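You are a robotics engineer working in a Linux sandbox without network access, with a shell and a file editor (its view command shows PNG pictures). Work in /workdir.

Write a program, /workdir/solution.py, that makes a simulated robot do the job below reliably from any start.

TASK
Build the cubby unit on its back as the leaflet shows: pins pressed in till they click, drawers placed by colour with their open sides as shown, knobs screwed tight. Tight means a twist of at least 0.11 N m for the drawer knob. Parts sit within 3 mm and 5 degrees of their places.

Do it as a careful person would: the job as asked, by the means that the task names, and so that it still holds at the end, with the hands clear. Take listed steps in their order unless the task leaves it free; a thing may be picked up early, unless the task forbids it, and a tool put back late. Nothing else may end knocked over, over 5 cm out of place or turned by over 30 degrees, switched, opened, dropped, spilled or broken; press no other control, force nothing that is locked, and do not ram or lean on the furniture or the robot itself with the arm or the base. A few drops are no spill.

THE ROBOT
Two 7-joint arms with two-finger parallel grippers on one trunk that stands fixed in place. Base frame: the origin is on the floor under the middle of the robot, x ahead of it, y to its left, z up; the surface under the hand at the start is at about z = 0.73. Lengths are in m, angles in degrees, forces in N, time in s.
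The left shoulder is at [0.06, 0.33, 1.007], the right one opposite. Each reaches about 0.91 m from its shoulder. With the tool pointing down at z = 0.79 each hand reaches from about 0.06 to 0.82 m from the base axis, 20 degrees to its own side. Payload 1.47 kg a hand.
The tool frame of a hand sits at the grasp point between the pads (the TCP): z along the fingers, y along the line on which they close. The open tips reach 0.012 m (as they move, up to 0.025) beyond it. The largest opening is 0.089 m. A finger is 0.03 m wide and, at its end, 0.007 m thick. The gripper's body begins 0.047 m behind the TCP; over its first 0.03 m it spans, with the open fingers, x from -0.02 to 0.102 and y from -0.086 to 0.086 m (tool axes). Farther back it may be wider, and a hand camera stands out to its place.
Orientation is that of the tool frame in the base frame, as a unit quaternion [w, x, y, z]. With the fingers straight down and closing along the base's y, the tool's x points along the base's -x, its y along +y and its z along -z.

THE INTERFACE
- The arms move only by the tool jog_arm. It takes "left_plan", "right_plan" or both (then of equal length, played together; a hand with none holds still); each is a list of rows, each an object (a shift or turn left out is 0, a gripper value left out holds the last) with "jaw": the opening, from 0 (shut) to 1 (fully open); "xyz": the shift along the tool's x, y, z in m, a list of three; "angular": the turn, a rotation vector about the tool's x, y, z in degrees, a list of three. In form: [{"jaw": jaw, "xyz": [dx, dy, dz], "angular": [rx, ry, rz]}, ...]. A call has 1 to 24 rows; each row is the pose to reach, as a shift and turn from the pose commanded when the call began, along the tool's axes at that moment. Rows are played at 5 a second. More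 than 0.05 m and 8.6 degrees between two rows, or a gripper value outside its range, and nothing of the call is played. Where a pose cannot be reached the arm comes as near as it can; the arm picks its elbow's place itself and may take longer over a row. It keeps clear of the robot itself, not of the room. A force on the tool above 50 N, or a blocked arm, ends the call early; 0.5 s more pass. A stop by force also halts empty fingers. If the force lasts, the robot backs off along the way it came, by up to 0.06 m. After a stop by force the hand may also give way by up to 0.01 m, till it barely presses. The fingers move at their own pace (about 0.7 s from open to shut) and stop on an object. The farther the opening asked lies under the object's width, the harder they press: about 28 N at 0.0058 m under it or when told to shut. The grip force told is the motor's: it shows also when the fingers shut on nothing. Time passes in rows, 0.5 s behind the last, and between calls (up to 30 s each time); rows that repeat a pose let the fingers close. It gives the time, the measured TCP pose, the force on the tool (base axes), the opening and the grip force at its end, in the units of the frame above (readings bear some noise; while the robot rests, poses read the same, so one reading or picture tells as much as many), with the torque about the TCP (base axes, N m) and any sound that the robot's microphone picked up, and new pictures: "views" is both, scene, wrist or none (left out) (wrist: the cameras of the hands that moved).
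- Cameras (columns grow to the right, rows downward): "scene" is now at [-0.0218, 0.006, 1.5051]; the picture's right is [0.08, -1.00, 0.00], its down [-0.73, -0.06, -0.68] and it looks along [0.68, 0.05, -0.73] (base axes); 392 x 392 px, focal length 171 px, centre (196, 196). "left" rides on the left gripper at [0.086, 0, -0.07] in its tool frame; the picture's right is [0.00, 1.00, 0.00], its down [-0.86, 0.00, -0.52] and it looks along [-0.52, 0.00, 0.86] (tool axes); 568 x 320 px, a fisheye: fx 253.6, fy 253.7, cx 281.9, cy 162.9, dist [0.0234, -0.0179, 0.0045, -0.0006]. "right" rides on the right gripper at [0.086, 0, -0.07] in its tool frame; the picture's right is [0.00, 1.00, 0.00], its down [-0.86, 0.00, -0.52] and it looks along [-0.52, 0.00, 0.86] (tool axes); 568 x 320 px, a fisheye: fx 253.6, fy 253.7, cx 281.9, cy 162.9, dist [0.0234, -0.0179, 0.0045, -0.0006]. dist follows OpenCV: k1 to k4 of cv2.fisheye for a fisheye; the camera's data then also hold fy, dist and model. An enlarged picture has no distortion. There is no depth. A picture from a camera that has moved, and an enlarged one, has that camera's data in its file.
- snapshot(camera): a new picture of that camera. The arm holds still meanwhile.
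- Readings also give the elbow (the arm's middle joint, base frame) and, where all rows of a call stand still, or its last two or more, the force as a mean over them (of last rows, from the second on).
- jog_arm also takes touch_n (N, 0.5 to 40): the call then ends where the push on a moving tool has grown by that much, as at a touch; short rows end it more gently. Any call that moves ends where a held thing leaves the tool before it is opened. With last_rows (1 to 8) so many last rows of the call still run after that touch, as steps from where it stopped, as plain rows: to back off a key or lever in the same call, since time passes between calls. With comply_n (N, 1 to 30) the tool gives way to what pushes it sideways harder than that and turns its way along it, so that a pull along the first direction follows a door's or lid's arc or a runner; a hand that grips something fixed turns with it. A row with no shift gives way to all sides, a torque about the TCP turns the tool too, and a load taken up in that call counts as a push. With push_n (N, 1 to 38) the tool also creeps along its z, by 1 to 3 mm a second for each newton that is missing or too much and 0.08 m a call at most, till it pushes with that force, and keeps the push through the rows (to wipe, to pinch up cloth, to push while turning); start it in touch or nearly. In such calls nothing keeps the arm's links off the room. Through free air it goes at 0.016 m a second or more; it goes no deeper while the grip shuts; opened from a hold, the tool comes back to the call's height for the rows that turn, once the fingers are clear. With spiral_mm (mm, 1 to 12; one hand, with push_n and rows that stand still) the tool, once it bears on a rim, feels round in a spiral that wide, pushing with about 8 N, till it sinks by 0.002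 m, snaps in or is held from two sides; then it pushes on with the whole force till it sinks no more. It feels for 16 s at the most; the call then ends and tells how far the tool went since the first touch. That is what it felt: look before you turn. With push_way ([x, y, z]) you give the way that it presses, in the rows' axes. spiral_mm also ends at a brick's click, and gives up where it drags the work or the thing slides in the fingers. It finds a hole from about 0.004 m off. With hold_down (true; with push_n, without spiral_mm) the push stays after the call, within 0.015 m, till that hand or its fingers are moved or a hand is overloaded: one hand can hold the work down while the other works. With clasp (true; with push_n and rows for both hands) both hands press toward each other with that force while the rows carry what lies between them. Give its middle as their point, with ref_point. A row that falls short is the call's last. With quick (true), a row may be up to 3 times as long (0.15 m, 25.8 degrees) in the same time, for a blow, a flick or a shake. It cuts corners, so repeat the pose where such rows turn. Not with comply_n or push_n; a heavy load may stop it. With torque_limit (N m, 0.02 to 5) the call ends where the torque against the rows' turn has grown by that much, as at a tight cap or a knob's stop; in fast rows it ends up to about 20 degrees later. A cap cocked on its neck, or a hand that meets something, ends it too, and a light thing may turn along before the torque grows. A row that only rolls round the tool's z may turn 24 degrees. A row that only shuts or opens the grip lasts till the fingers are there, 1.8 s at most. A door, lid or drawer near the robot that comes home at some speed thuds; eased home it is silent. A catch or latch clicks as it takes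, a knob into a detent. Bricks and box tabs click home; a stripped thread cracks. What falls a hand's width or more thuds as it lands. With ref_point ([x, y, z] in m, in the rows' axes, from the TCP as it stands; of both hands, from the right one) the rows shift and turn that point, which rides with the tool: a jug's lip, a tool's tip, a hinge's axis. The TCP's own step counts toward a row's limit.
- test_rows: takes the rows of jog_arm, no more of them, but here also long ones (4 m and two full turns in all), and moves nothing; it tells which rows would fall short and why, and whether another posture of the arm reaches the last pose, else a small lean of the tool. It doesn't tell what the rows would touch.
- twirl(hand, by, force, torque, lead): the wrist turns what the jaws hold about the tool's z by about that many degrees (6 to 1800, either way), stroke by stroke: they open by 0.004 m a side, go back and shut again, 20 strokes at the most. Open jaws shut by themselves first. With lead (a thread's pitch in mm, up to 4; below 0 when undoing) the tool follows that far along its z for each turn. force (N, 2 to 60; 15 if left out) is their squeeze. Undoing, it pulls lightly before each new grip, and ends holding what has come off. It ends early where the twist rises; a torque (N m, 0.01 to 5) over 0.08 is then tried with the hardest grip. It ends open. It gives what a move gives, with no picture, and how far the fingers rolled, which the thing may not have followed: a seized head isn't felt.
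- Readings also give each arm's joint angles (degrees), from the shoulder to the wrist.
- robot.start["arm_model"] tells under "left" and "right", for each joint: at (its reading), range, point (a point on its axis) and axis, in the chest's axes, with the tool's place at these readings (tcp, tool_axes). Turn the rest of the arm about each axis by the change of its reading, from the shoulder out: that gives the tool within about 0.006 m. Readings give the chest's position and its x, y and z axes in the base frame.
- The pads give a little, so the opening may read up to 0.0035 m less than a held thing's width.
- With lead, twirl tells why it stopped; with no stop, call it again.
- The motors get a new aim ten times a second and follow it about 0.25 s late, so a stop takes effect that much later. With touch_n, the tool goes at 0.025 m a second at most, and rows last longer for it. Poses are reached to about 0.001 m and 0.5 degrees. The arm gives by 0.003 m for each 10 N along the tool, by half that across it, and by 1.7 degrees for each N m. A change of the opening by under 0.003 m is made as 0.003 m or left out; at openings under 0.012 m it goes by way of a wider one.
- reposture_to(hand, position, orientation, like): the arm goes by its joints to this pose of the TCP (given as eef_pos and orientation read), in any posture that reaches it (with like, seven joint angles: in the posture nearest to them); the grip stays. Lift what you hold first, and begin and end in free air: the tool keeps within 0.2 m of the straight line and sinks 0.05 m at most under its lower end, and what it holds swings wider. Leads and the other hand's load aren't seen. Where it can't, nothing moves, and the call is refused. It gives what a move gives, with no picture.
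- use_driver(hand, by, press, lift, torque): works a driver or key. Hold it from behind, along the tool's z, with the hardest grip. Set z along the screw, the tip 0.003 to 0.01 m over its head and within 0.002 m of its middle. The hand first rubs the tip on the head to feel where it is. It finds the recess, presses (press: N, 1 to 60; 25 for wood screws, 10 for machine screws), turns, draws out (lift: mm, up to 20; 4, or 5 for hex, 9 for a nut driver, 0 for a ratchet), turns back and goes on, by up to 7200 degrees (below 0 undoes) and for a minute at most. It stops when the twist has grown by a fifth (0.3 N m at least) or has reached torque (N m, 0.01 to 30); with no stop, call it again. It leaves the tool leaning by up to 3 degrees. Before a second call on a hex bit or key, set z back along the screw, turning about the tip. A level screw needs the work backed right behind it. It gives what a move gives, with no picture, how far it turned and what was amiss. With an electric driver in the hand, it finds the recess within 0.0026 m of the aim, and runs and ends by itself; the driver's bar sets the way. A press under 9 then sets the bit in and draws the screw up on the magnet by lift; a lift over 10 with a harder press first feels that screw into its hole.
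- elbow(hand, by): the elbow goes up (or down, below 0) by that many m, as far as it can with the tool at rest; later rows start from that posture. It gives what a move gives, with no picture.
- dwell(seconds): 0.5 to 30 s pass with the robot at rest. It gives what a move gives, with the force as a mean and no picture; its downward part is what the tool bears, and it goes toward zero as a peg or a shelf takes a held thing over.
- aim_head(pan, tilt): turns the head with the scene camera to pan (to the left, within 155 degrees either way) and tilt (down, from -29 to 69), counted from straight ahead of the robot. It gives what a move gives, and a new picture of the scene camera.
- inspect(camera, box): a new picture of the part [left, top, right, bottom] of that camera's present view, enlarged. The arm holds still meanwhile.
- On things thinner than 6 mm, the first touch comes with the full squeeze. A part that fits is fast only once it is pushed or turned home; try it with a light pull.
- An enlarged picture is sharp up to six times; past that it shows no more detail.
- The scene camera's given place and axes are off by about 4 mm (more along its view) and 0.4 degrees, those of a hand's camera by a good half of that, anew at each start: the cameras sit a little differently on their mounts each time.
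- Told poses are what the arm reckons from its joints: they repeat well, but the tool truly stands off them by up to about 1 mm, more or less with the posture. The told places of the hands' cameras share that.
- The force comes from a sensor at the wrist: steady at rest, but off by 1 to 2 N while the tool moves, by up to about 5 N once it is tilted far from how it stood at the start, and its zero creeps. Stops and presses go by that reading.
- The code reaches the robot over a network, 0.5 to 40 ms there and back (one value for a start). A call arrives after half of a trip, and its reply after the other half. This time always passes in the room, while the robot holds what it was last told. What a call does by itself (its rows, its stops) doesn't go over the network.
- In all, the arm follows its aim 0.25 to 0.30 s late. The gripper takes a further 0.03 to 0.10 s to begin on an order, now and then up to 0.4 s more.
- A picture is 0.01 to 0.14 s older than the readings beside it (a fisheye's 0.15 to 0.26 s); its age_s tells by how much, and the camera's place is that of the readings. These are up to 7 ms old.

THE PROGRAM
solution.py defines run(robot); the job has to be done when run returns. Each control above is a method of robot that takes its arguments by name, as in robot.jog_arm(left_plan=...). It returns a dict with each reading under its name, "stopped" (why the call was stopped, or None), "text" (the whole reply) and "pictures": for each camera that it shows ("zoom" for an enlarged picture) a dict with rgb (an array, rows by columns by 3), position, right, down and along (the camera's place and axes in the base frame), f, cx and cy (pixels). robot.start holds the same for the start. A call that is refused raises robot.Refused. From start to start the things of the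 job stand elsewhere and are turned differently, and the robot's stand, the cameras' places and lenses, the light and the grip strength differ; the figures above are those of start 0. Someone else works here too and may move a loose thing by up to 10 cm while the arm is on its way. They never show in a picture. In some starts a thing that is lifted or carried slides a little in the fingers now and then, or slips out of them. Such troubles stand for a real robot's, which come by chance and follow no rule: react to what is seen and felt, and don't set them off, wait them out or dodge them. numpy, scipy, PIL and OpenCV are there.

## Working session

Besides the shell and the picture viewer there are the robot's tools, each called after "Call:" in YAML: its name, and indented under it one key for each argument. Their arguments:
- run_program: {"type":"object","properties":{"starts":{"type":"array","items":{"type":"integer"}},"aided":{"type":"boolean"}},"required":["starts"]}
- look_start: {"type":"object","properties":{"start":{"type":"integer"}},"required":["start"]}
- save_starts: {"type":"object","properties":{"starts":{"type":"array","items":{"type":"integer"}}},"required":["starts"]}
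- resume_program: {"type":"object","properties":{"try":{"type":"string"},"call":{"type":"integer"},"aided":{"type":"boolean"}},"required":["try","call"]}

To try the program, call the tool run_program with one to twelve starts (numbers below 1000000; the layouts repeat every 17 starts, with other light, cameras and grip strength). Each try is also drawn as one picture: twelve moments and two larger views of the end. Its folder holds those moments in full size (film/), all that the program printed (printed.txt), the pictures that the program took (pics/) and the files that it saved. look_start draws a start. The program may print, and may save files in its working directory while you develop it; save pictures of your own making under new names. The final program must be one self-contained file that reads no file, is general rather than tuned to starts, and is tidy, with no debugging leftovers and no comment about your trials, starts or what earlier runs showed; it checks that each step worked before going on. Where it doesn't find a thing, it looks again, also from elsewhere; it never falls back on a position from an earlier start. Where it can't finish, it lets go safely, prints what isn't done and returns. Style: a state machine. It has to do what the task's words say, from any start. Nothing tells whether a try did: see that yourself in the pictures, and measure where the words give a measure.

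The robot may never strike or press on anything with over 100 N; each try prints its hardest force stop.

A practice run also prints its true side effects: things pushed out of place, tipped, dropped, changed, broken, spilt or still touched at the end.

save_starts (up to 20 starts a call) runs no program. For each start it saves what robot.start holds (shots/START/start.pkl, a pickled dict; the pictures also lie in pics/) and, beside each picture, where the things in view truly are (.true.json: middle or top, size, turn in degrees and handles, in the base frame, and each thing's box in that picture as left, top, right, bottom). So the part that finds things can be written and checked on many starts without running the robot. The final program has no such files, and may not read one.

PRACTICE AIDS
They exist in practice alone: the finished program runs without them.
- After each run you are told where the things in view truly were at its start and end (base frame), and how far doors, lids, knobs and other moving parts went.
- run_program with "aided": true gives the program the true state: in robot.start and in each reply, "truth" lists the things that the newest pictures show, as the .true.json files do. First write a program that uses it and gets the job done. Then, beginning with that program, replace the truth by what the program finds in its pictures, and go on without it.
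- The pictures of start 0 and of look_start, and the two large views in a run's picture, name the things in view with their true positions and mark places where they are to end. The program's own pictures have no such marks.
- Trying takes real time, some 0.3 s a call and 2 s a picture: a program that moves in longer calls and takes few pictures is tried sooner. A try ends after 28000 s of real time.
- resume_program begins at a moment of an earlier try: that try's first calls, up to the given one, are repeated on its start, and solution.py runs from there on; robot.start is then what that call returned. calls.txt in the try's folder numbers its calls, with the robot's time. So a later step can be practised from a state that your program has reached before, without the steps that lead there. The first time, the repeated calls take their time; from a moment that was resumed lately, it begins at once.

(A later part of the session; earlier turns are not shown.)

```bash
cd /workdir && cat parts/50_job.py
```

```text
# ---------------------------------------------------------------- the job

class State(Enum):
    FIND_KIT = auto()
    READ_LEAFLET = auto()
    CALIBRATE = auto()
    SURVEY = auto()
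    CHOOSE = auto()
    PICK = auto()
    ROUTE = auto()
    SET_DOWN = auto()
    HAND_OVER = auto()
    FIT = auto()
    FASTEN = auto()
    CHECK = auto()
    RECOVER = auto()
    REVIEW = auto()
    FINISH = auto()
    DONE = auto()


AREAS = [(-0.13, -0.29), (0.09, -0.29), (-0.03, 0.29), (-0.1, 0), (-0.14, -0.4), (-0.16, -0.2), (0.13, -0.44),
         (0.13, 0), (0.13, 0.3), (-0.17, 0.3), (0, 0.5), (0, -0.58)]
AREA_REACH = 0.16
PATIENCE = 12
KNOB_PITCH, KNOB_TORQUE = 1.0, 0.16
PRESS_FORCES = (28, 36, 36)
HOVER = 0.03
IN_HAND = np.array([0.005, 0.002, 0.005, 0.5, 6, 0.5])
PECKS = 0.0012 * np.array([(0, 0, 0), (0, 0, 0), (1, 0, 0), (-1, 0, 0), (0, 1, 0), (0, -1, 0),
                           (1.3, 1.3, 0), (-1.3, -1.3, 0), (1.3, -1.3, 0), (-1.3, 1.3, 0)])
Hold = namedtuple('Hold', 'arm part grasp')


class Job:
    """The state machine. Each state is the method of the same name, and gives the next state."""

    def __init__(self, robot):
        self.rig = Rig(robot)
        self.eyes = Eyes(self.rig)
        self.world = self.step = self.hold = self.routes = self.leg = self.hint = self.watcher = self.trouble = None
        self.arm = self.rig.arms[0]
        self.holding = False
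        self.troubles = Counter()
        self.vain_surveys = 0

    def run(self):
        state = State.FIND_KIT
        while state is not State.DONE:
            try:
                state = getattr(self, state.name.lower())()
            except Trouble as trouble:
                print(f'{state.name}: {trouble}')
                self.trouble = trouble
                self.troubles[self.step] += 1
                state = State.RECOVER if self.troubles[self.step] < PATIENCE else State.FINISH

    # ------------------------------------------------------------ getting about

    def park(self, arm):
        home = shift(0.3, 0.5 * arm.outward, 1.08) @ turn(Z, 180 + 35 * arm.outward) @ FINGERS_DOWN
        if apart(arm.aim, home) > 0.01:
            self.go(arm, home, FULL_OPENING)

    def travel(self, arm, goal, opening=None, onward=()):
        """Takes one hand to the goal, with the other out of its way."""
        self.watcher = None
        self.park(self.rig.other(arm))
        self.arm = arm
        self.go(arm, goal, opening, onward)

    def go(self, arm, goal, opening=None, onward=()):
        """Takes a hand and its load up, over everything and down to the goal, from where it is to go onward."""
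        laden = self.holding and self.hold.arm is arm
        body = HAND + fingers(min(arm.opening, opening or 1), max(arm.opening, opening or 0))
        if laden:
            body += self.hold.part.solids.at(inv(self.hold.part.pose @ self.hold.grasp))

        def way(height):
            return [raised(pose, max(0, height - pose[2, 3])) for pose in (arm.aim, goal)]

        height = min(arm.aim[2, 3], goal[2, 3])
        while self.world and height < 1.15:
            first, last = way(height)
            across = np.array([first, *arm.path([first, last])[len(arm.path([first])):]])
            if body.gaps(across, self.world.obstacles(laden and self.hold.part), horizon=0.02).min() > 0.016:
                break
            height += 0.015
        if arm.wound_up and not laden or arm.shortfall([*way(height), goal, *onward]) is not None:
            arm.play(arm.path(way(height + 0.06)[:1]))
            for pose in way(height + 0.06):
                with suppress(Trouble):
                    arm.reposture(pose)
                missed = arm.shortfall([*way(height), goal, *onward])
                if missed is None:
                    break
            else:
                arm.mishaps.append(min([goal, *onward], key=lambda pose: apart(pose, missed, lever=0.15)))
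                raise OutOfReach(f'the {arm.side} arm cannot get there')
        first, last = way(height)
        if apart(first, arm.aim) > 0.001 and opening is not None:
            arm.move(first)
        corners = [pose for pose, end in ((first, arm.aim), (last, goal)) if apart(pose, end) > 0.001]
        arm.move(*corners, goal, opening=opening, settle=1)

    def descend(self, arm, tool, free):
        """Goes along the fingers to a pose, by feel over the last stretch."""
        arm.move(tool @ shift(0, 0, -free))
        if arm.feel(tool, 10)['stopped'] and norm(arm.pose[:3, 3] - tool[:3, 3]) > 0.003:
            arm.mishaps.append(tool)
            raise Trouble('the fingers met something on their way')

    def withdraw(self, arm, opening=None):
        """Lets go, and backs away along the fingers."""
        self.holding = False
        if opening:
            arm.jaws(opening)
        arm.move(arm.aim @ shift(0, 0, -STANDOFF), settle=1)

    # ------------------------------------------------------------ looking

    def viewpoints(self, arm, point, azimuths, slants, distances, *more_solids):
        """The poses from which a hand may look at a point, and what each costs."""
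        choices = np.array(list(itertools.product(azimuths, slants, distances)))
        poses = np.array([viewpoint(point, *choice) for choice in choices])
        solids = sum([self.world.obstacles(), *more_solids])
        gaps = (HAND + fingers(FULL_OPENING)).gaps(poses, solids, horizon=0.04)
        return poses, (arm.effort(poses) + crowding(gaps - 0.028) + abs(choices[:, 1] - slants[0]) / 12
                       + 10 * abs(choices[:, 2] - distances[0]))

    def views_of(self, arm, point, radius, rolls):
        """Pictures of a point from several sides with one hand; sides that it does not get to are left out."""
        views = []
        for roll in rolls:
            poses, costs = self.viewpoints(arm, point, [bearing(point - arm.shoulder) + roll],
                                           range(30, -41, -10), (0.32, 0.27))
            if np.isfinite(costs.min()):
                with suppress(OutOfReach):
                    self.travel(arm, poses[costs.argmin()], FULL_OPENING)
                    views.append(self.eyes.picture(arm, point, radius))
        return views

    def watch(self):
        """Brings the free hand to where it sees the held part from aside, face on and from the robot's side."""
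        arm, part, grasp = self.hold
        watcher, pose = self.rig.other(arm), arm.pose @ inv(grasp)
        middle, points = apply(pose, part.shape.middle), apply(pose, part.shape.sketch.point)
        for _ in range(2):
            poses, costs = self.viewpoints(watcher, middle - 0.03 * Z, range(0, 360, 15), (60, 50, 40),
                                           (0.3, 0.36, 0.42), arm.solids)
            eyes = (poses @ [*CAMERA, 1])[:, :3]
            sights = unit((middle - eyes) * [1, 1, 0])
            costs += (6 * (1 - abs(sights @ arm.pose[:3, 1])) + [6 * arm.solids.hide(eye, points).mean() for eye in eyes]
                      + (part.shape in DRAWERS.values()) * 12 * np.maximum(0, 0.6 - sights[:, 0]))
            costs[watcher.outward * (eyes - middle)[:, 1] < 0.15] = np.inf
            if np.isfinite(costs.min()):
                with suppress(OutOfReach):
                    self.go(watcher, poses[costs.argmin()], FULL_OPENING)
                    self.watcher = watcher
                    return

    def look_round(self, centre, least):
        """Brings the knowledge of one area up to date from the nearer hand and from the head."""
        arm = min(self.rig.arms, key=lambda arm: norm(arm.shoulder - centre))
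        rolls = np.array([-110, 0, 110]) * arm.outward + (0, 25, -25)[self.vain_surveys % 3]
        views = self.views_of(arm, centre, 0.21, rolls)
        self.park(arm)
        views.append(self.eyes.picture(None, centre, 0.21))
        if len(views) > 1:
            self.world.update(views, centre, AREA_REACH, least)

    def close_look(self, part, *arms):
        """Pictures of a part from where these hands are, or from the head for None."""
        radius = 0.6 * norm(np.subtract(*part.solids[:1].bounds())) + 0.03
        return [self.eyes.picture(arm, part.middle, radius) for arm in arms]

    def look_at_place(self, part):
        """Pictures of a part over the unit from the hand and from aside, in line with the unit as the hand sees it."""
        point = (part.middle + self.step.target[:3, 3]) / 2
        radius = max(0.6 * norm(part.shape.size) + 0.03, 0.09)
        views = [self.eyes.picture(arm, point, radius) for arm in (self.arm, self.watcher)]
        self.world.align(views)
        return views

    def check_hold(self):
        """Makes sure that the part is still held."""
        arm, part, grasp = self.hold
        if not self.grips():
            raise Trouble(f'the {part.shape.name} is no longer held')
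        part.pose, part.slack = arm.pose @ inv(grasp), IN_HAND

    def measure_hold(self, views):
        """Finds how the part sits in the fingers."""
        arm, part, _ = self.hold
        if not self.world.confirm(part, views, axes=arm.pose, least=0.25):
            part.slack = 2.5 * IN_HAND
            self.world.confirm(part, views, axes=arm.pose, least=0)
        self.hold = Hold(arm, part, inv(part.pose) @ arm.pose)

    def nearest_grasp(self):
        return apart(self.hold.grasp, grasps_of(self.hold.part.shape).tool).argmin()

    @property
    def width(self):
        return grasps_of(self.hold.part.shape).width[self.nearest_grasp()]

    def grips(self):
        return abs(self.hold.arm.opening - self.width) < 0.0045

    # ------------------------------------------------------------ states

    def find_kit(self):
        """Finds the back panel from the head."""
        for arm in self.rig.arms:
            self.park(arm)
        if self.troubles[None]:
            self.eyes.turn_head((0, 25, -25)[self.troubles[None] % 3])
        level = TABLE_HEIGHT - TABLE_LEVEL
        view = self.eyes.picture(None, np.array([0.55, 0, level]), 0.36)
        view.camera.estimate(view)
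        spots = np.array([shift(x, y, level) for x in np.arange(0.3, 0.8, 0.012) for y in np.arange(-0.3, 0.3, 0.012)])
        poses = np.concatenate([spots @ turn(Z, degrees) for degrees in range(-40, 41, 8)])
        origin = climb(PANEL, poses, [view], 2 * sliding(PANEL))[0]
        self.world = World(origin)
        if match(PANEL, origin, [view], FURNITURE.at(origin)) < 0.45 - 0.03 * self.troubles[None]:
            raise Trouble('the back panel is not in sight')
        view.camera.balance([view], origin)
        return State.READ_LEAFLET

    def read_leaflet(self):
        """Finds the leaflet on its stand, and reads the drawers' colours from its view from above."""
        world = self.world
        views = [self.eyes.picture(None, apply(world.origin, (0.26, 0.02, 0.1)), 0.36)]
        sloped = turn(Y, -60) @ shift(LEAFLET.size[0] / 2, 0, 0)
        poses = np.array([world.origin @ shift(x, y, TABLE_LEVEL + 0.003) @ turn(Z, degrees) @ sloped
                          for x in np.arange(0.14, 0.27, 0.012) for y in np.arange(-0.15, 0.2, 0.012)
                          for degrees in range(-24, 25, 3)])
        slack, solids = 2.5 * sliding(LEAFLET), FURNITURE.at(world.origin)
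        pose = refine(LEAFLET, climb(LEAFLET, poses, views, slack)[0], views, solids, slack,
                      reaches=(0.008, 0.005, 0.003, 0.002))
        squares = np.array([[(-0.103 + 0.39 * x + dx, -0.101 + 0.39 * y + dy, 0) for dx in (-0.007, 0.007)
                             for dy in (-0.007, 0.007)] for x, y in CELLS])
        shown = {colour: views[0].colour_at(views[0].project(apply(pose, squares)), COLOURS.index(colour))[0].mean(1)
                 for colour in DRAWERS}
        colours = [max(DRAWERS, key=lambda colour: shown[colour][k]) for k in range(len(CELLS))]
        if len(set(colours)) < len(CELLS):
            raise Trouble('the leaflet cannot be read')
        world.props = [Solids.of((-0.1485, 0.1485, -0.212, 0.212, -0.15, 0.001)).at(pose)]
        world.colours = colours
        return State.CALIBRATE

    def calibrate(self):
        """Fits the back panel and the three cameras to each other."""
        world, origin = self.world, self.world.origin
        overview, views = self.eyes.picture(None, origin[:3, 3], 0.17), []
        for arm in self.rig.arms:
            views += self.views_of(arm, origin[:3, 3], 0.19, arm.outward * np.array([-115, -10, 90]))
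            for roll in arm.outward * np.array([120, 0, -120]):
                with suppress(OutOfReach):
                    self.travel(arm, shift(origin[:3, 3] + 0.06 * Z) @ turn(Z, arm.outreach(origin) + roll + 180)
                                @ FINGERS_DOWN)
                    views.append(self.eyes.picture(arm, origin[:3, 3], 0.1))
            self.eyes.cameras[arm.side].balance(views, origin)
        nearer = locate(PANEL, origin, views, FURNITURE.at(origin), 3 * sliding(PANEL))[0]
        overview.camera.mount = inv(overview.told) @ nearer @ inv(origin) @ overview.pose
        views.append(overview)
        world.origin = refine(PANEL, nearer, views, FURNITURE.at(nearer), sliding(PANEL) * [7, 7, 1, 1, 1, 3],
                              cameras=list(self.eyes.cameras.values()),
                              reaches=(0.008, 0.005, 0.003, 0.002, 0.001, 0.001))
        for camera in self.eyes.cameras.values():
            camera.balance(views, world.origin)
            own = [view for view in views if view.camera is camera]
            if match(PANEL, world.origin, own, FURNITURE.at(world.origin)) < 0.35:
                raise Trouble('a camera does not show the back panel where the others do')
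        world.steps = leaflet_steps(world.origin, world.colours)
        return State.SURVEY

    def survey(self):
        """Looks for what is missing: at first for everything, later for the part that is needed."""
        world, first = self.world, not self.world.parts
        areas = [apply(world.origin, (x, y, 0.02)) for x, y in AREAS]
        if self.hint is not None:
            areas = [np.array([*self.hint[:2], areas[0][2]]), *sorted(areas, key=lambda area: norm(area - self.hint))]
        for centre in areas:
            self.look_round(centre, least=max(0.35 - 0.03 * self.vain_surveys, 0.28))
            if not world.missing() or self.step and self.step.shape not in world.missing():
                self.vain_surveys = 0
                break
        else:
            self.vain_surveys += 1
        if first:
            world.add_racks()
        self.hint = None
        return State.CHOOSE

    def choose(self):
        """Takes up the first step that is not done, and plans a part's way for it."""
        self.step = step = next((step for step in self.world.steps if not step.done), None)
        if step is None:
            return State.REVIEW
        step.goes += 1
        if step.goes > 2 * PATIENCE:
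            return State.FINISH
        if step.part:
            return State.FASTEN
        wanted = self.world.strays() or [part for part in self.world.loose() if part.shape is step.shape]
        self.hold = self.plan_hold(wanted) or self.plan_hold(self.world.neighbours(wanted))
        if self.hold is None:
            for part in wanted:
                self.hint = part.middle
                self.world.forget(part)
            raise Trouble(f'there is no {step.shape.name} that a hand can take')
        return State.PICK

    def plan_hold(self, parts):
        """The hold on one of these parts that begins the cheapest way, if there is any way."""
        arms, options = self.rig.arms, []
        entries = {part: strains(arms, part.shape, [part.pose], self.world.solids(part))[:, 0]
                   + grasps_of(part.shape).cost for part in parts}
        for part in sorted(entries, key=lambda part: entries[part].min()):
            if entries[part].min() < np.inf and (not options or min(options)[0] > DIRECT_ENOUGH + 2):
                routes = Routes(arms, self.world, self.step, part)
                options.append((*routes.best(entries[part]), len(options), routes))
        if not options or min(options)[0] == np.inf:
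            return None
        _, a, n, _, self.routes = min(options)
        return Hold(arms[a], self.routes.part, self.routes.grasps.tool[n])

    def pick(self):
        """Looks at the part from just over it, takes it and lifts it."""
        (arm, part, grasp), width = self.hold, self.width
        tool = part.pose @ grasp
        release = self.routes.legs[self.rig.arms.index(arm)][self.nearest_grasp()].goal @ grasp
        self.travel(arm, tool @ shift(0, 0, -STANDOFF), width + SPREAD,
                    onward=[tool, raised(tool, 0.15), raised(release, 0.1), release])
        planned = part.pose
        if not self.world.confirm(part, self.close_look(part, arm)):
            raise Trouble(f'the {part.shape.name} is not where it was')
        if part.shape.is_round:
            part.pose = frame(part.pose[:3, 3], planned[:3, 1], part.pose[:3, 2])
        if apart(part.pose, planned) > 0.01:
            return State.CHOOSE
        tool = part.pose @ grasp
        arm.move(tool @ shift(0, 0, -STANDOFF + 0.02))
        self.descend(arm, tool, free=0.04)
        arm.jaws(0)
        self.holding = self.grips()
        if not self.holding:
            arm.mishaps.append(tool)
            raise Trouble(f'the fingers missed the {part.shape.name}')
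        if arm.feel(raised(arm.aim, 0.012), 8)['stopped']:
            self.holding = False
            raise Trouble(f'the {part.shape.name} did not come free')
        arm.move(raised(arm.aim, 0.075), settle=1)
        return State.ROUTE

    def route(self):
        """Finds the held part's next leg."""
        self.check_hold()
        a, n = self.rig.arms.index(self.hold.arm), self.nearest_grasp()
        if self.routes is None or self.routes.legs[a][n].cost > 3 * DIRECT_ENOUGH:
            self.routes = Routes(self.rig.arms, self.world, self.step, self.hold.part)
            entry = np.full_like(self.routes.costs(), np.inf)
            entry[a, n] = 0
            self.routes.best(entry)
        self.leg, self.routes = self.routes.legs[a][n], None
        if self.leg.kind is None:
            raise Trouble(f'there is no way on for the {self.hold.part.shape.name}')
        return self.leg.kind

    def carry(self, height):
        """Brings the held part to a height over the goal of its leg."""
        tool = self.leg.goal @ self.hold.grasp
        self.travel(self.hold.arm, raised(tool, height), onward=[tool])
        self.check_hold()

    def line_up(self, goal):
        """Sets the held part squarely at a pose nearby, and tells how far aside or askew it was."""
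        arm, part, grasp = self.hold
        if part.shape.is_round:
            goal = frame(goal[:3, 3], part.pose[:3, 1], goal[:3, 2])
        error = apart(raised(part.pose, goal[2, 3] - part.pose[2, 3]), goal)
        if error > 0.04:
            raise Trouble(f'the {part.shape.name} is held otherwise than planned')
        arm.move(goal @ grasp, settle=1)
        self.check_hold()
        return error

    def set_down(self):
        """Sets the part on the mat, for a better grasp."""
        arm, part, _ = self.hold
        self.carry(HOVER)
        self.measure_hold(self.close_look(part, arm, None))
        self.line_up(raised(self.leg.goal, 0.012))
        arm.feel(raised(arm.aim, -0.018), 4, step=0.003)
        part.pose = arm.pose @ inv(self.hold.grasp)
        self.withdraw(arm, self.width + SPREAD)
        level = levelled(part.shape, part.pose, self.world.levels(part.middle))
        if level is None:
            self.world.forget(part)
            self.hint = part.middle
            return State.SURVEY
        part.pose, part.slack = level, sliding(part.shape)
        part.orient([], None)
        return State.CHOOSE

    def hand_over(self):
        """Passes the part to the other hand in the air."""
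        giver, part, _ = self.hold
        taker, grasps, width = self.rig.other(giver), grasps_of(part.shape), self.width
        self.carry(0)
        self.measure_hold(self.close_look(part, giver, None))
        tool = part.pose @ grasps.tool[self.leg.grasp]
        self.go(taker, tool @ shift(0, 0, -STANDOFF - 0.02), grasps.width[self.leg.grasp] + SPREAD, onward=[tool])
        self.world.confirm(part, self.close_look(part, taker, giver), axes=giver.pose)
        self.descend(taker, part.pose @ grasps.tool[self.leg.grasp], free=0.05)
        taker.jaws(0)
        if abs(taker.opening - grasps.width[self.leg.grasp]) > 0.0045:
            taker.jaws(grasps.width[self.leg.grasp] + SPREAD)
            taker.move(taker.aim @ shift(0, 0, -STANDOFF))
            raise Trouble('the other hand missed the part')
        self.hold, self.arm = Hold(taker, part, grasps.tool[self.leg.grasp]), taker
        giver.jaws(min(FULL_OPENING, width + SPREAD))
        giver.move(giver.aim @ shift(0, 0, -STANDOFF))
        return State.ROUTE

    def fit(self):
        """Lowers the part into its place by feel; where it meets a rim, it is aimed and set on anew."""
        (arm, part, _), step = self.hold, self.step
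        release = inv(step.target) @ self.leg.goal
        depth = step.fit.entry + 0.006 - release[2, 3]
        self.carry(depth - 0.006 + HOVER)
        self.watch()
        for offset in PECKS:
            self.take_aim(raised(release, depth), offset)
            step.tried, start = True, arm.aim
            arm.feel(raised(start, -depth - 0.002 * (release[2, 3] < 0.001)), step.fit.force, step=0.003)
            self.check_hold()
            left_over = part.pose[2, 3] - step.target[2, 3]
            if left_over < step.fit.engaged:
                break
            if arm.feel(start, 20)['stopped']:
                raise Trouble(f'the {part.shape.name} is stuck')
            self.check_hold()
        else:
            raise Trouble(f'the {part.shape.name} does not go in')
        step.part, step.fast = part, not part.shape.is_round and left_over < release[2, 3] + 0.002
        if part.shape is not KNOB:
            self.withdraw(arm, self.width + LET_GO)
        if not step.fast:
            return State.FASTEN
        part.pose = step.target
        return State.CHECK

    def take_aim(self, over, offset):
        """Lines the held part up over its place, and looks again as long as that takes much."""
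        step = self.step
        for _ in range(3):
            views = self.look_at_place(self.hold.part)
            self.measure_hold(views)
            if step.on:
                step.on.part.slack = sliding(step.on.shape) / 2
                self.world.confirm(step.on.part, views)
            if self.line_up(shift(offset) @ step.target @ over) < 0.005:
                break

    def fasten(self):
        """Screws a knob tight, or presses any other part home; a pin has to click."""
        step, part = self.step, self.step.part
        if part.shape is KNOB:
            self.screw(step, part)
        else:
            self.press_home(step, part)
        step.fast, part.pose = True, step.target
        return State.CHECK

    def from_above(self, part, tools, opening):
        """The arm and the pose among these that are handiest for working on a part."""
        room = crowding((HAND + fingers(opening)).gaps(tools, self.world.solids(part), 0.1 * Z))
        costs = np.array([np.maximum(arm.effort(tools), arm.effort(raised(tools, STANDOFF))) + room
                          + 5 * apart(tools, arm.aim) for arm in self.rig.arms])
        if costs.min() == np.inf:
            raise Trouble(f'no hand gets at the {part.shape.name}')
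        a, k = np.unravel_index(costs.argmin(), costs.shape)
        return self.rig.arms[a], tools[k]

    def press_home(self, step, part):
        top = step.target[:3, 3] + (0.009 if part.shape in DRAWERS.values() else 0) * Z
        tools = np.array([shift(top + tip_length(0) * Z) @ turn(Z, degrees) @ FINGERS_DOWN
                          for degrees in range(0, 360, 10)])
        arm, tool = self.from_above(part, tools, 0)
        self.travel(arm, raised(tool, step.fit.engaged + 0.012), 0, onward=[tool])
        for force in PRESS_FORCES:
            reply = arm.feel(raised(tool, -0.016), force, step=0.003)
            home = abs(arm.pose[2, 3] - tool[2, 3]) < (0.004 if 'snap' in reply['text'] else 0.002)
            arm.move(raised(tool, arm.pose[2, 3] - tool[2, 3] + 0.015))
            if home:
                break
        arm.move(raised(tool, STANDOFF), opening=FULL_OPENING, settle=1)
        if not home:
            raise Trouble(f'the {part.shape.name} did not go home')

    def screw(self, step, part):
        """Starts the thread with the grip that brought the knob, and goes on with deep and centred ones."""
        arm, opening = self.arm, KNOB_WIDTH + SPREAD
        centre = (part.pose if not self.holding else step.target)[:2, 3]
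        deep = shift(*centre, step.target[2, 3] - 0.015 + tip_length(KNOB_WIDTH))
        if self.holding:
            self.holding, tool = False, frame(deep[:3, 3], arm.aim[:3, 1], -Z)
            arm.twirl(by=360, lead=KNOB_PITCH)
        else:
            arm, tool = self.from_above(part, deep @ np.array(KNOB.symmetry) @ FINGERS_DOWN, opening)
            self.travel(arm, raised(tool, 0.04), opening, onward=[tool])
        for _ in range(6):
            self.descend(arm, tool, free=max(arm.aim[2, 3] - tool[2, 3], 0))
            reply = arm.twirl(by=720, lead=KNOB_PITCH, torque=KNOB_TORQUE)
            if reply['stopped']:
                break
        self.withdraw(arm, opening)
        if 'torque asked for' not in (reply['stopped'] or ''):
            raise Trouble(f'the knob did not get tight: {reply["stopped"]}')

    def check(self):
        """Looks whether the part has come to its place."""
        step, part = self.step, self.step.part
        views = self.look_at_place(part)
        part.slack = anyhow(part.shape) / 2
        if not self.world.confirm(part, views, least=0.25) or not step.done:
            raise Trouble(f'the {part.shape.name} does not show in its place')
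        part.pose = step.target
        return State.CHOOSE

    def recover(self):
        """Gets the hand clear after a trouble, and goes on from what is left."""
        arm, self.routes = self.arm, None
        if self.holding and self.grips():
            arm.feel(raised(arm.aim, np.clip(self.world.origin[2, 3] + 0.15 - arm.aim[2, 3], 0.002, 0.09)), 25)
            return State.ROUTE
        dropped, self.holding, tcp = self.holding, False, arm.pose[:3, 3]
        if self.world and tcp[2] < self.world.origin[2, 3] + 0.13:
            arm.jaws(min(arm.opening + LET_GO, FULL_OPENING))
            arm.play(arm.path([arm.aim @ shift(0, 0, -0.05)], step=0.02))
        if not self.world or not self.world.steps:
            return State.FIND_KIT
        if isinstance(self.trouble, OutOfReach) and not dropped:
            return State.CHOOSE
        part = self.step and (self.step.part or self.hold and self.hold.part)
        if part:
            self.hint = part.middle + dropped * unit(tcp - part.middle) * max(norm(tcp - part.middle) - 0.05, 0)
            if part is not self.step.part:
                self.world.forget(part)
        self.hold = None
        return State.SURVEY

    def review(self):
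        """Looks the whole unit over from several sides."""
        self.look_round(apply(self.world.origin, (0, 0, 0.06)), least=0.36)
        if not all(step.done for step in self.world.steps):
            self.hold = None
            raise Trouble('the unit is not as the leaflet shows')
        return State.FINISH

    def put_away(self):
        """Lowers the held part onto a free spot of the mat, or else where it is."""
        arm, part, grasp = self.hold
        for spot in self.world.free_spots(part, count=1):
            with suppress(Trouble):
                self.travel(arm, shift((spot - arm.aim @ inv(grasp))[:3, 3] * [1, 1, 0]) @ arm.aim)
        arm.feel(raised(arm.aim, -0.35), 4)
        self.withdraw(arm, self.width + LET_GO)

    def finish(self):
        """Lets go of what is held, takes the hands away and tells what is not done."""
        try:
            if self.holding:
                self.put_away()
            for arm in self.rig.arms:
                self.park(arm)
        except Trouble as trouble:
            print(f'The hands could not be parked: {trouble}')
        steps = self.world.steps if self.world else []
        undone = [step.shape.name for step in steps if not step.done] if steps else ['everything']
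        print(f'Not done: {", ".join(undone)}.' if undone else 'The cubby unit is built.')
        return State.DONE


def run(robot):
    Job(robot).run()
```

```bash
cd /workdir && cat parts/40_world.py parts/45_plan.py
```

```text
# ---------------------------------------------------------------- what is where

# How a part goes in: the heights over its place at which it first meets the unit, at which it is surely
# on its way and from which it may be let go, the force that counts as a touch, and the hand's greatest lean.
Fit = namedtuple('Fit', 'entry engaged rises force lean')
FITS = {SIDE: Fit(0.008, 0.0055, (0,), 12, 50), SHELF: Fit(0.07, 0.012, (0,), 12, 50),
        DIVIDER: Fit(0.078, 0.0055, (0,), 10, 50), PIN: Fit(0.036, 0.026, (0.014,), 7, 62),
        KNOB: Fit(0.009, 0.0078, (0,), 4, 1),
        **{shape: Fit(0.07, 0.03, (0.002, 0.008, 0.014, 0.022), 8, 35) for shape in DRAWERS.values()}}
UNIT_SLACK = np.array([0.004, 0.004, 0.00003, 0.01, 0.01, 0.5])
VIEW_SLACK = np.array([0.004, 0.004, 0.002, 0.3, 0.3, 0.5])
CELLS = [(-0.032, -0.2 / 3), (0.032, -0.2 / 3), (0.032, 0), (0.032, 0.2 / 3)]
GROUND = Solids.of((-0.6, 0.6, -0.9, 0.9, -0.1, TABLE_LEVEL), (-0.23, 0.138, -0.45, 0.45, -0.1, MAT_LEVEL))
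FURNITURE = GROUND + Solids.of((-0.099, 0.099, -0.05, 0.05, MAT_LEVEL, -0.002),
                               (-0.04, 0.04, -0.136, 0.136, MAT_LEVEL, -0.002))


class Part:
    """A thing that was found, with its pose and the ways in which that pose may be off."""

    def __init__(self, shape, pose, slack):
        self.shape, self.pose, self.slack = shape, pose, slack
        self.votes = np.zeros(4)

    @property
    def solids(self):
        return self.shape.solids.at(self.pose)

    @property
    def middle(self):
        return apply(self.pose, self.shape.middle)

    def orient(self, views, solids):
        """Settles what the outline leaves open: which end is up, a drawer's open side, or a round part's spin."""
        for flip in self.shape.flips if views else ():
            flipped = refine(self.shape, self.pose @ flip, views, solids, self.slack / 3)
            if match(self.shape, flipped, views, solids) > match(self.shape, self.pose, views, solids) + 0.08:
                self.pose = flipped
        if self.shape.is_round:
            tilted = abs(self.pose[2, 2]) < 0.999
            self.pose = frame(self.pose[:3, 3], np.cross(Z, self.pose[:3, 2]) if tilted else Y, self.pose[:3, 2])
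        elif self.shape in DRAWERS.values():
            turned = [self.pose @ turn(Z, 90 * k) for k in range(4)]
            votes = np.array([openness(pose, views, solids) for pose in turned])
            if votes.any():
                votes += [4 * match(self.shape, pose, views, solids) for pose in turned] + self.votes / 2
                self.pose, self.votes = turned[votes.argmax()], np.roll(votes - votes.max(), -votes.argmax())


class Step:
    """One place on the unit, or on the part of an earlier step, and the part that has been put there."""

    def __init__(self, shape, place, on=None):
        self.shape, self.fit, self.place, self.on = shape, FITS[shape], place, on
        self.part, self.tried, self.fast, self.goes = None, False, False, 0

    @property
    def target(self):
        if self.on is None or self.on.part is None:
            return self.place
        seats = apply(self.on.part.pose, self.on.shape.seats)
        return shift(*seats[norm(seats - self.place[:3, 3], axis=1).argmin(), :2], self.place[2, 3])

    def rise(self, part):
        """How high a part stands over this place; infinite if it is not lined up with it."""
        offset = inv(self.target) @ part.pose
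        skew = (angle_between(offset[:3, 2], Z) / 2 if self.shape.is_round
                else min(norm(rotvec(offset @ symmetry)) for symmetry in self.shape.symmetry))
        lined_up = part.shape is self.shape and norm(offset[:2, 3]) < 0.0035 and skew < 4.5
        return abs(offset[2, 3]) if lined_up else np.inf

    @property
    def done(self):
        return self.part is not None and self.fast and self.rise(self.part) < 0.0028


def leaflet_steps(origin, colours):
    """The leaflet's steps in their order, for a back panel at this pose and these colours of the cells."""
    def place(x, y, z, degrees=0):
        return origin @ shift(x, y, z) @ turn(Z, degrees)

    sides = [Step(SIDE, place(0, y, HEIGHT)) for y in (-0.1, 0.1)]
    shelves = {x: Step(SHELF, place(x, 0, HEIGHT, 90)) for x in (0.064, 0, -0.064)}
    pins = [Step(PIN, place(x, y, HEIGHT + 0.012), shelves[x]) for x in (0.064, -0.064) for y in (0.1, -0.1)]
    dividers = [Step(DIVIDER, place(x, y / 3, HEIGHT)) for x, y in ((0.032, -0.1), (0.032, 0.1), (-0.032, -0.1))]
    drawers = [Step(DRAWERS[colour], place(*cell, 0.08, -90)) for colour, cell in zip(colours, CELLS)]
    knobs = [Step(KNOB, place(*cell, 0.08 + KNOB_LENGTH), on) for cell, on in zip(CELLS, drawers)]
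    return [*sides, *shelves.values(), *pins, *dividers, *drawers, *knobs]


class World:
    """What is known of the table: the unit's frame, the fixtures, the parts and the steps."""

    def __init__(self, origin):
        self.origin, self.props = origin, []
        self.colours, self.parts, self.steps = [], [], []

    def levels(self, point):
        """The heights on which things may rest at this point."""
        over_panel = (abs(apply(inv(self.origin), point)[:2]) < PANEL.size[:2] / 2).all()
        return self.origin[2, 3] + np.array([-TENON, 0, HEIGHT] if over_panel else [TABLE_LEVEL, MAT_LEVEL])

    def solids(self, *without):
        return sum([(FURNITURE + PANEL.solids).at(self.origin), *self.props,
                    *(part.solids for part in self.parts if part not in without)])

    def obstacles(self, *without):
        """The solids, and while things are missing, the layer over the table in which they may be."""
        unknown = [Solids.of((-0.3, 0.3, -0.6, 0.6, 0, 0.085)).at(self.origin)] * bool(self.missing())
        return sum([self.solids(*without), *unknown])

    def loose(self):
        placed = [step.part for step in self.steps]
        return [part for part in self.parts if part.shape in FITS and part not in placed]

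    def strays(self):
        """The loose parts that lie over the back panel."""
        panel = PANEL.solids.at(self.origin)
        return [part for part in self.loose() if part.solids.gaps(np.eye(4)[None], panel, -0.2 * Z)[0] < -0.002]

    def neighbours(self, parts):
        """The other loose parts that are close to these."""
        return [other for other in self.loose() if other not in parts
                and any(other.solids.gaps(np.eye(4)[None], part.solids, horizon=0.03)[0] < 0.02 for part in parts)]

    def free_spots(self, part, count=3):
        """Spots on the mat with room for a part, the handiest first."""
        grid = np.array([self.origin @ shift(x, y, MAT_LEVEL) for x in np.arange(-0.18, 0.1, 0.02)
                         for y in np.arange(-0.4, 0.41, 0.02)])
        radius = max(part.shape.size) / 2 if max(part.shape.size) < 0.1 else 0.05
        room = Solids.rod(radius, 0.05, 0.2).gaps(grid, self.solids(part)[len(GROUND):], -0.048 * Z, horizon=0.05)
        order = np.argsort(norm(grid[:, :2, 3] - (0.45, 0), axis=1) - 6 * room)
        spots = []
        for spot in grid[order][room[order] > 0.008]:
            if len(spots) < count and all(apart(spot, other) > 0.12 for other in spots):
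                spots.append(spot)
        return spots

    def missing(self):
        """The shapes of which fewer are known than there must be."""
        wanted = Counter([PIN_BLOCK, *(step.shape for step in self.steps)])
        return wanted - Counter(part.shape for part in self.parts)

    def forget(self, part):
        self.parts = [other for other in self.parts if other is not part]
        self.sort_out()

    def sort_out(self):
        """Finds which part stands in the place of each step."""
        for step in self.steps:
            part = next((part for part in self.parts if step.rise(part) < step.fit.engaged), None)
            step.part, step.fast = part, step.fast and part is not None

    def add_racks(self):
        """Each board that stands on the mat is flanked by the two blocks of its rack."""
        for part in self.parts:
            if part.shape.size[1] == BOARD and part.pose[2, 2] > 0.99:
                foot = part.solids.bottom() - part.pose[2, 3]
                self.props.append(Solids.of(*((-0.015, 0.015, side * 0.0065, side * 0.0185, foot, foot + 0.02)
                                              for side in (-1, 1))).at(part.pose))

    def confirm(self, part, views, axes=None, least=0.3):
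        """Corrects a part's pose as far as the pictures call for it; false if they do not show it there."""
        solids = self.solids(part)
        pose, score = locate(part.shape, part.pose, views, solids, part.slack, axes)
        if score >= least:
            part.pose = pose
            part.orient(views, solids)
        return score >= least

    def align(self, views):
        """Takes the unit to stand where the first picture shows it, and brings the other pictures in line."""
        placed = [step.part for step in self.steps if step.done]
        boards = [(PANEL, np.eye(4))] + [(part.shape, inv(self.origin) @ part.pose) for part in placed
                                         if not part.shape.is_round]
        whole = Shape('unit', PANEL.size, sum(shape.body.at(pose) for shape, pose in boards),
                      sum(shape.marks.at(pose) for shape, pose in boards))
        others = sum([GROUND.at(self.origin), *(part.solids for part in self.parts if part not in placed)])
        motion = locate(whole, self.origin, views[:1], others, UNIT_SLACK)[0] @ inv(self.origin)
        self.origin = motion @ self.origin
        for step in self.steps:
            step.place = motion @ step.place
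        for part in placed:
            part.pose = motion @ part.pose
        for view in views[1:]:
            seen = locate(whole, self.origin, [view], others, VIEW_SLACK)[0]
            view.move(self.origin @ inv(seen))

    def update(self, views, centre, reach, least):
        """Checks the parts round a point against the pictures, and finds those that are missing."""
        settled = [step.part for step in self.steps if step.done]
        for part in [part for part in self.parts if norm((part.middle - centre)[:2]) < reach]:
            stays = part in settled and match(part.shape, part.pose, views, self.solids(part), trust=0.65) > 0.27
            if not stays and not self.confirm(part, views):
                self.forget(part)
        known, low = len(self.parts), np.array([*centre[:2] - reach, self.origin[2, 3] + TABLE_LEVEL])
        rough = list(guesses(self.missing(), views, low, low + [2 * reach, 2 * reach, 0.17]))
        for is_round in (False, True):
            for step in self.steps:
                if step.tried and step.part is None and step.shape.is_round == is_round:
                    self.consider(Part(step.shape, step.target, sliding(step.shape) / 3), views,
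                                  least * (0.8 if is_round else 1.2))
            solids = self.solids()
            found = [(merit, Part(shape, exact, slack)) for shape, pose in rough
                     if shape.is_round == is_round and self.has_room(shape, pose, 0.007)
                     and match(shape, pose, views, solids) > 0.6 * least
                     for merit, exact, slack in settle(shape, pose, views, solids, self.levels(pose[:3, 3]))]
            for _, part in sorted(found, key=lambda guess: -guess[0]):
                self.consider(part, views, least)
        for part in self.parts[known:]:
            part.orient(views, self.solids(part))
        self.sort_out()

    def has_room(self, shape, pose, overlap):
        bodies = sum([PANEL.body.at(self.origin), *(part.shape.body.at(part.pose) for part in self.parts)])
        return min(shape.body.at(pose).gap(bodies), shape.solids.at(pose).gap(GROUND.at(self.origin))) > -overlap

    def consider(self, part, views, least):
        """Takes a guess for a missing part if it has room, rests on something and shows well."""
        solids = self.solids()
        if (part.shape in self.missing() and self.has_room(part.shape, part.pose, 0.004)
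                and part.solids.gap(solids) < 0.004 and sum(view.shows(part.middle) for view in views) > 1
                and match(part.shape, part.pose, views, solids) > least):
            self.parts.append(part)


# ---------------------------------------------------------------- planning

BITE = 0.0045
SPREAD, LET_GO = 0.014, 0.007
STANDOFF = 0.075
DIRECT_ENOUGH = 9
Grasps = namedtuple('Grasps', 'tool width cost')
Leg = namedtuple('Leg', 'cost kind goal grasp')


@cache
def grasps_of(shape):
    """The ways to hold a shape: the tool's poses in its frame, the widths and what each costs."""
    rows = []
    for grip in shape.grips:
        axes = [spin[:3, :3] @ grip.axis for spin in shape.symmetry] if shape.is_round else [grip.axis, -grip.axis]
        tools = np.array([frame(grip.point, axis, Y if axis[2] else -Z) @ turn(Y, tilt)
                          @ shift(aside, 0, BITE - tip_length(grip.width))
                          for axis in axes for tilt in range(0, 360, 15) for aside in (0, -0.01, 0.01)])
        clear = (HAND + fingers(grip.width + 0.004)).gaps(tools, shape.solids) > 0.0015
        rows += [(tool, grip.width, grip.cost + 1.5 * (k % 3 > 0)) for k, tool in enumerate(tools) if clear[k]]
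    return Grasps(*map(np.array, zip(*rows)))


def crowding(gaps):
    return np.where(gaps < 0.0005, np.inf, 2.5 * (1 - gaps / 0.012) ** 2)


def strains(arms, shape, poses, solids, spread=SPREAD, lean=62):
    """What it costs to take or to leave a part: by arm, by pose of the part and by grasp."""
    grasps = grasps_of(shape)
    tools = np.array(poses)[:, None] @ grasps.tool
    costs = np.array([np.maximum(arm.effort(tools), arm.effort(raised(tools, 0.1))) for arm in arms])
    costs[:, angle_between(-Z, tools[..., :3, 2]) > lean] = np.inf
    for width in set(grasps.width):
        hand = HAND + fingers(width, width + spread)
        which = np.isfinite(costs).any(0) & (grasps.width == width)
        gaps = hand.gaps(tools[which], solids, -STANDOFF * tools[which][:, :3, 2])
        gaps[gaps > 0] = np.minimum(gaps[gaps > 0], hand.gaps(tools[which][gaps > 0], solids, 0.1 * Z))
        costs[:, which] += crowding(gaps)
    return costs


class Routes:
    """For each arm and grasp, the cheapest next leg of a held part's way to the place of a step.

    A leg goes to the place itself, to a free spot on the mat for a new grasp, or to the other hand.
    A part that the step does not take, or not while others lie on the unit, is just to be set aside.
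    """

    def __init__(self, arms, world, step, part):
        self.arms, self.world, self.part, self.shape = arms, world, part, part.shape
        self.grasps, self.solids = grasps_of(part.shape), world.solids(part)
        self.legs = [[Leg(np.inf, None, None, None)] * len(self.grasps.cost) for _ in arms]
        self.is_wanted = part.shape is step.shape and set(world.strays()) <= {part}
        if self.is_wanted:
            rises, goals = zip(*((rise, raised(step.target @ symmetry, rise))
                                 for symmetry in self.shape.symmetry for rise in step.fit.rises))
            costs = strains(arms, self.shape, goals, self.solids, LET_GO, step.fit.lean)
            self.offer(State.FIT, goals, costs + 60 * np.array(rises)[:, None])

    def costs(self):
        return np.array([[leg.cost for leg in legs] for legs in self.legs])

    def offer(self, kind, goals, costs):
        """Takes over those goals that are cheaper than what is known; costs are by arm, goal and grasp."""
        for a, n in zip(*np.nonzero(costs.min(1) < self.costs())):
            self.legs[a][n] = Leg(costs[a, :, n].min(), kind, goals[costs[a, :, n].argmin()], None)

    def rests(self):
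        """Poses in which the part may be set down: upright, or lying if it is not upright now."""
        upright = self.part.pose[2, 2] > 0.85
        attitudes = [np.eye(4)] * (self.shape is not PIN)
        if self.shape is PIN or not upright:
            attitudes += ([turn(Y, 83)] if self.shape.is_round
                          else [turn(X, 90), turn(X, -90)] if self.shape.size[1] == BOARD
                          else [turn(Y, 90) @ turn(Z, degrees) for degrees in (0, 90, 180, 270)])
        poses = [spot @ turn(Z, degrees) @ attitude @ shift(-self.shape.middle)
                 for spot in self.world.free_spots(self.part) for attitude in attitudes
                 for degrees in range(0, 360, 45 if attitude[2, 2] < 1 else 30)]
        mat = self.world.origin[2, 3] + MAT_LEVEL
        poses = np.array([raised(pose, mat - self.shape.solids.at(pose).bottom()) for pose in poses])
        return poses[self.shape.solids.gaps(poses, self.solids[len(GROUND):]) > 0.006] if len(poses) else poses

    def allow_rests(self):
        rests = self.rests()
        if len(rests):
            costs = strains(self.arms, self.shape, rests, self.solids)
            for _ in range(3):
                onward = (costs + self.grasps.cost + (self.costs()[:, None] if self.is_wanted else 0)).min((0, 2))
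                self.offer(State.SET_DOWN, rests, costs + onward[:, None] + 6)

    def allow_handover(self, wanted):
        """Adds handovers in the air for the grasps that cost least by wanted."""
        poses = np.array([shift(0.45, 0, 1.08) @ turn(Z, a) @ turn(Y, b) @ turn(Z, c) @ shift(-self.shape.middle)
                          for a in range(0, 360, 30) for b in range(0, 181, 30) for c in range(0, 360, 30)])
        onward, (tools, widths, _) = self.costs() + self.grasps.cost, self.grasps

        def efforts(arm, which):
            hands = poses[:, None] @ tools[which]
            return np.where(arm.outward * arm.wrist(hands)[..., 1] > 0.12, arm.effort(hands), np.inf)

        for a, (giver, taker) in enumerate(itertools.permutations(self.arms)):
            takes = np.argsort(onward[1 - a])[:150]
            takes = takes[widths[takes] == widths[takes[0]]]
            hand, taking = HAND + fingers(widths[takes[0]], widths[takes[0]] + SPREAD), efforts(taker, takes)
            for n in np.argsort(wanted[a])[:min(60, np.isfinite(wanted[a]).sum())]:
                giving = (HAND + fingers(widths[n], widths[n] + LET_GO)).at(tools[n])
                gaps = hand.gaps(tools[takes], giving, -STANDOFF * tools[takes, :3, 2])
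                costs = (efforts(giver, [n]) + taking) / 2 + onward[1 - a, takes] + 3 * crowding(gaps - 0.003) + 8
                h, m = np.unravel_index(costs.argmin(), costs.shape)
                if costs[h, m] < self.legs[a][n].cost:
                    self.legs[a][n] = Leg(costs[h, m], State.HAND_OVER, poses[h], takes[m])

    def best(self, entry):
        """The cheapest total, arm and grasp, given what it costs to come to hold the part each way."""
        if (entry + self.costs()).min() > DIRECT_ENOUGH:
            self.allow_rests()
        if (entry + self.costs()).min() > 2.5 * DIRECT_ENOUGH and not self.shape.is_round:
            self.allow_handover(entry)
        totals = entry + self.costs()
        return totals.min(), *np.unravel_index(totals.argmin(), totals.shape)
```

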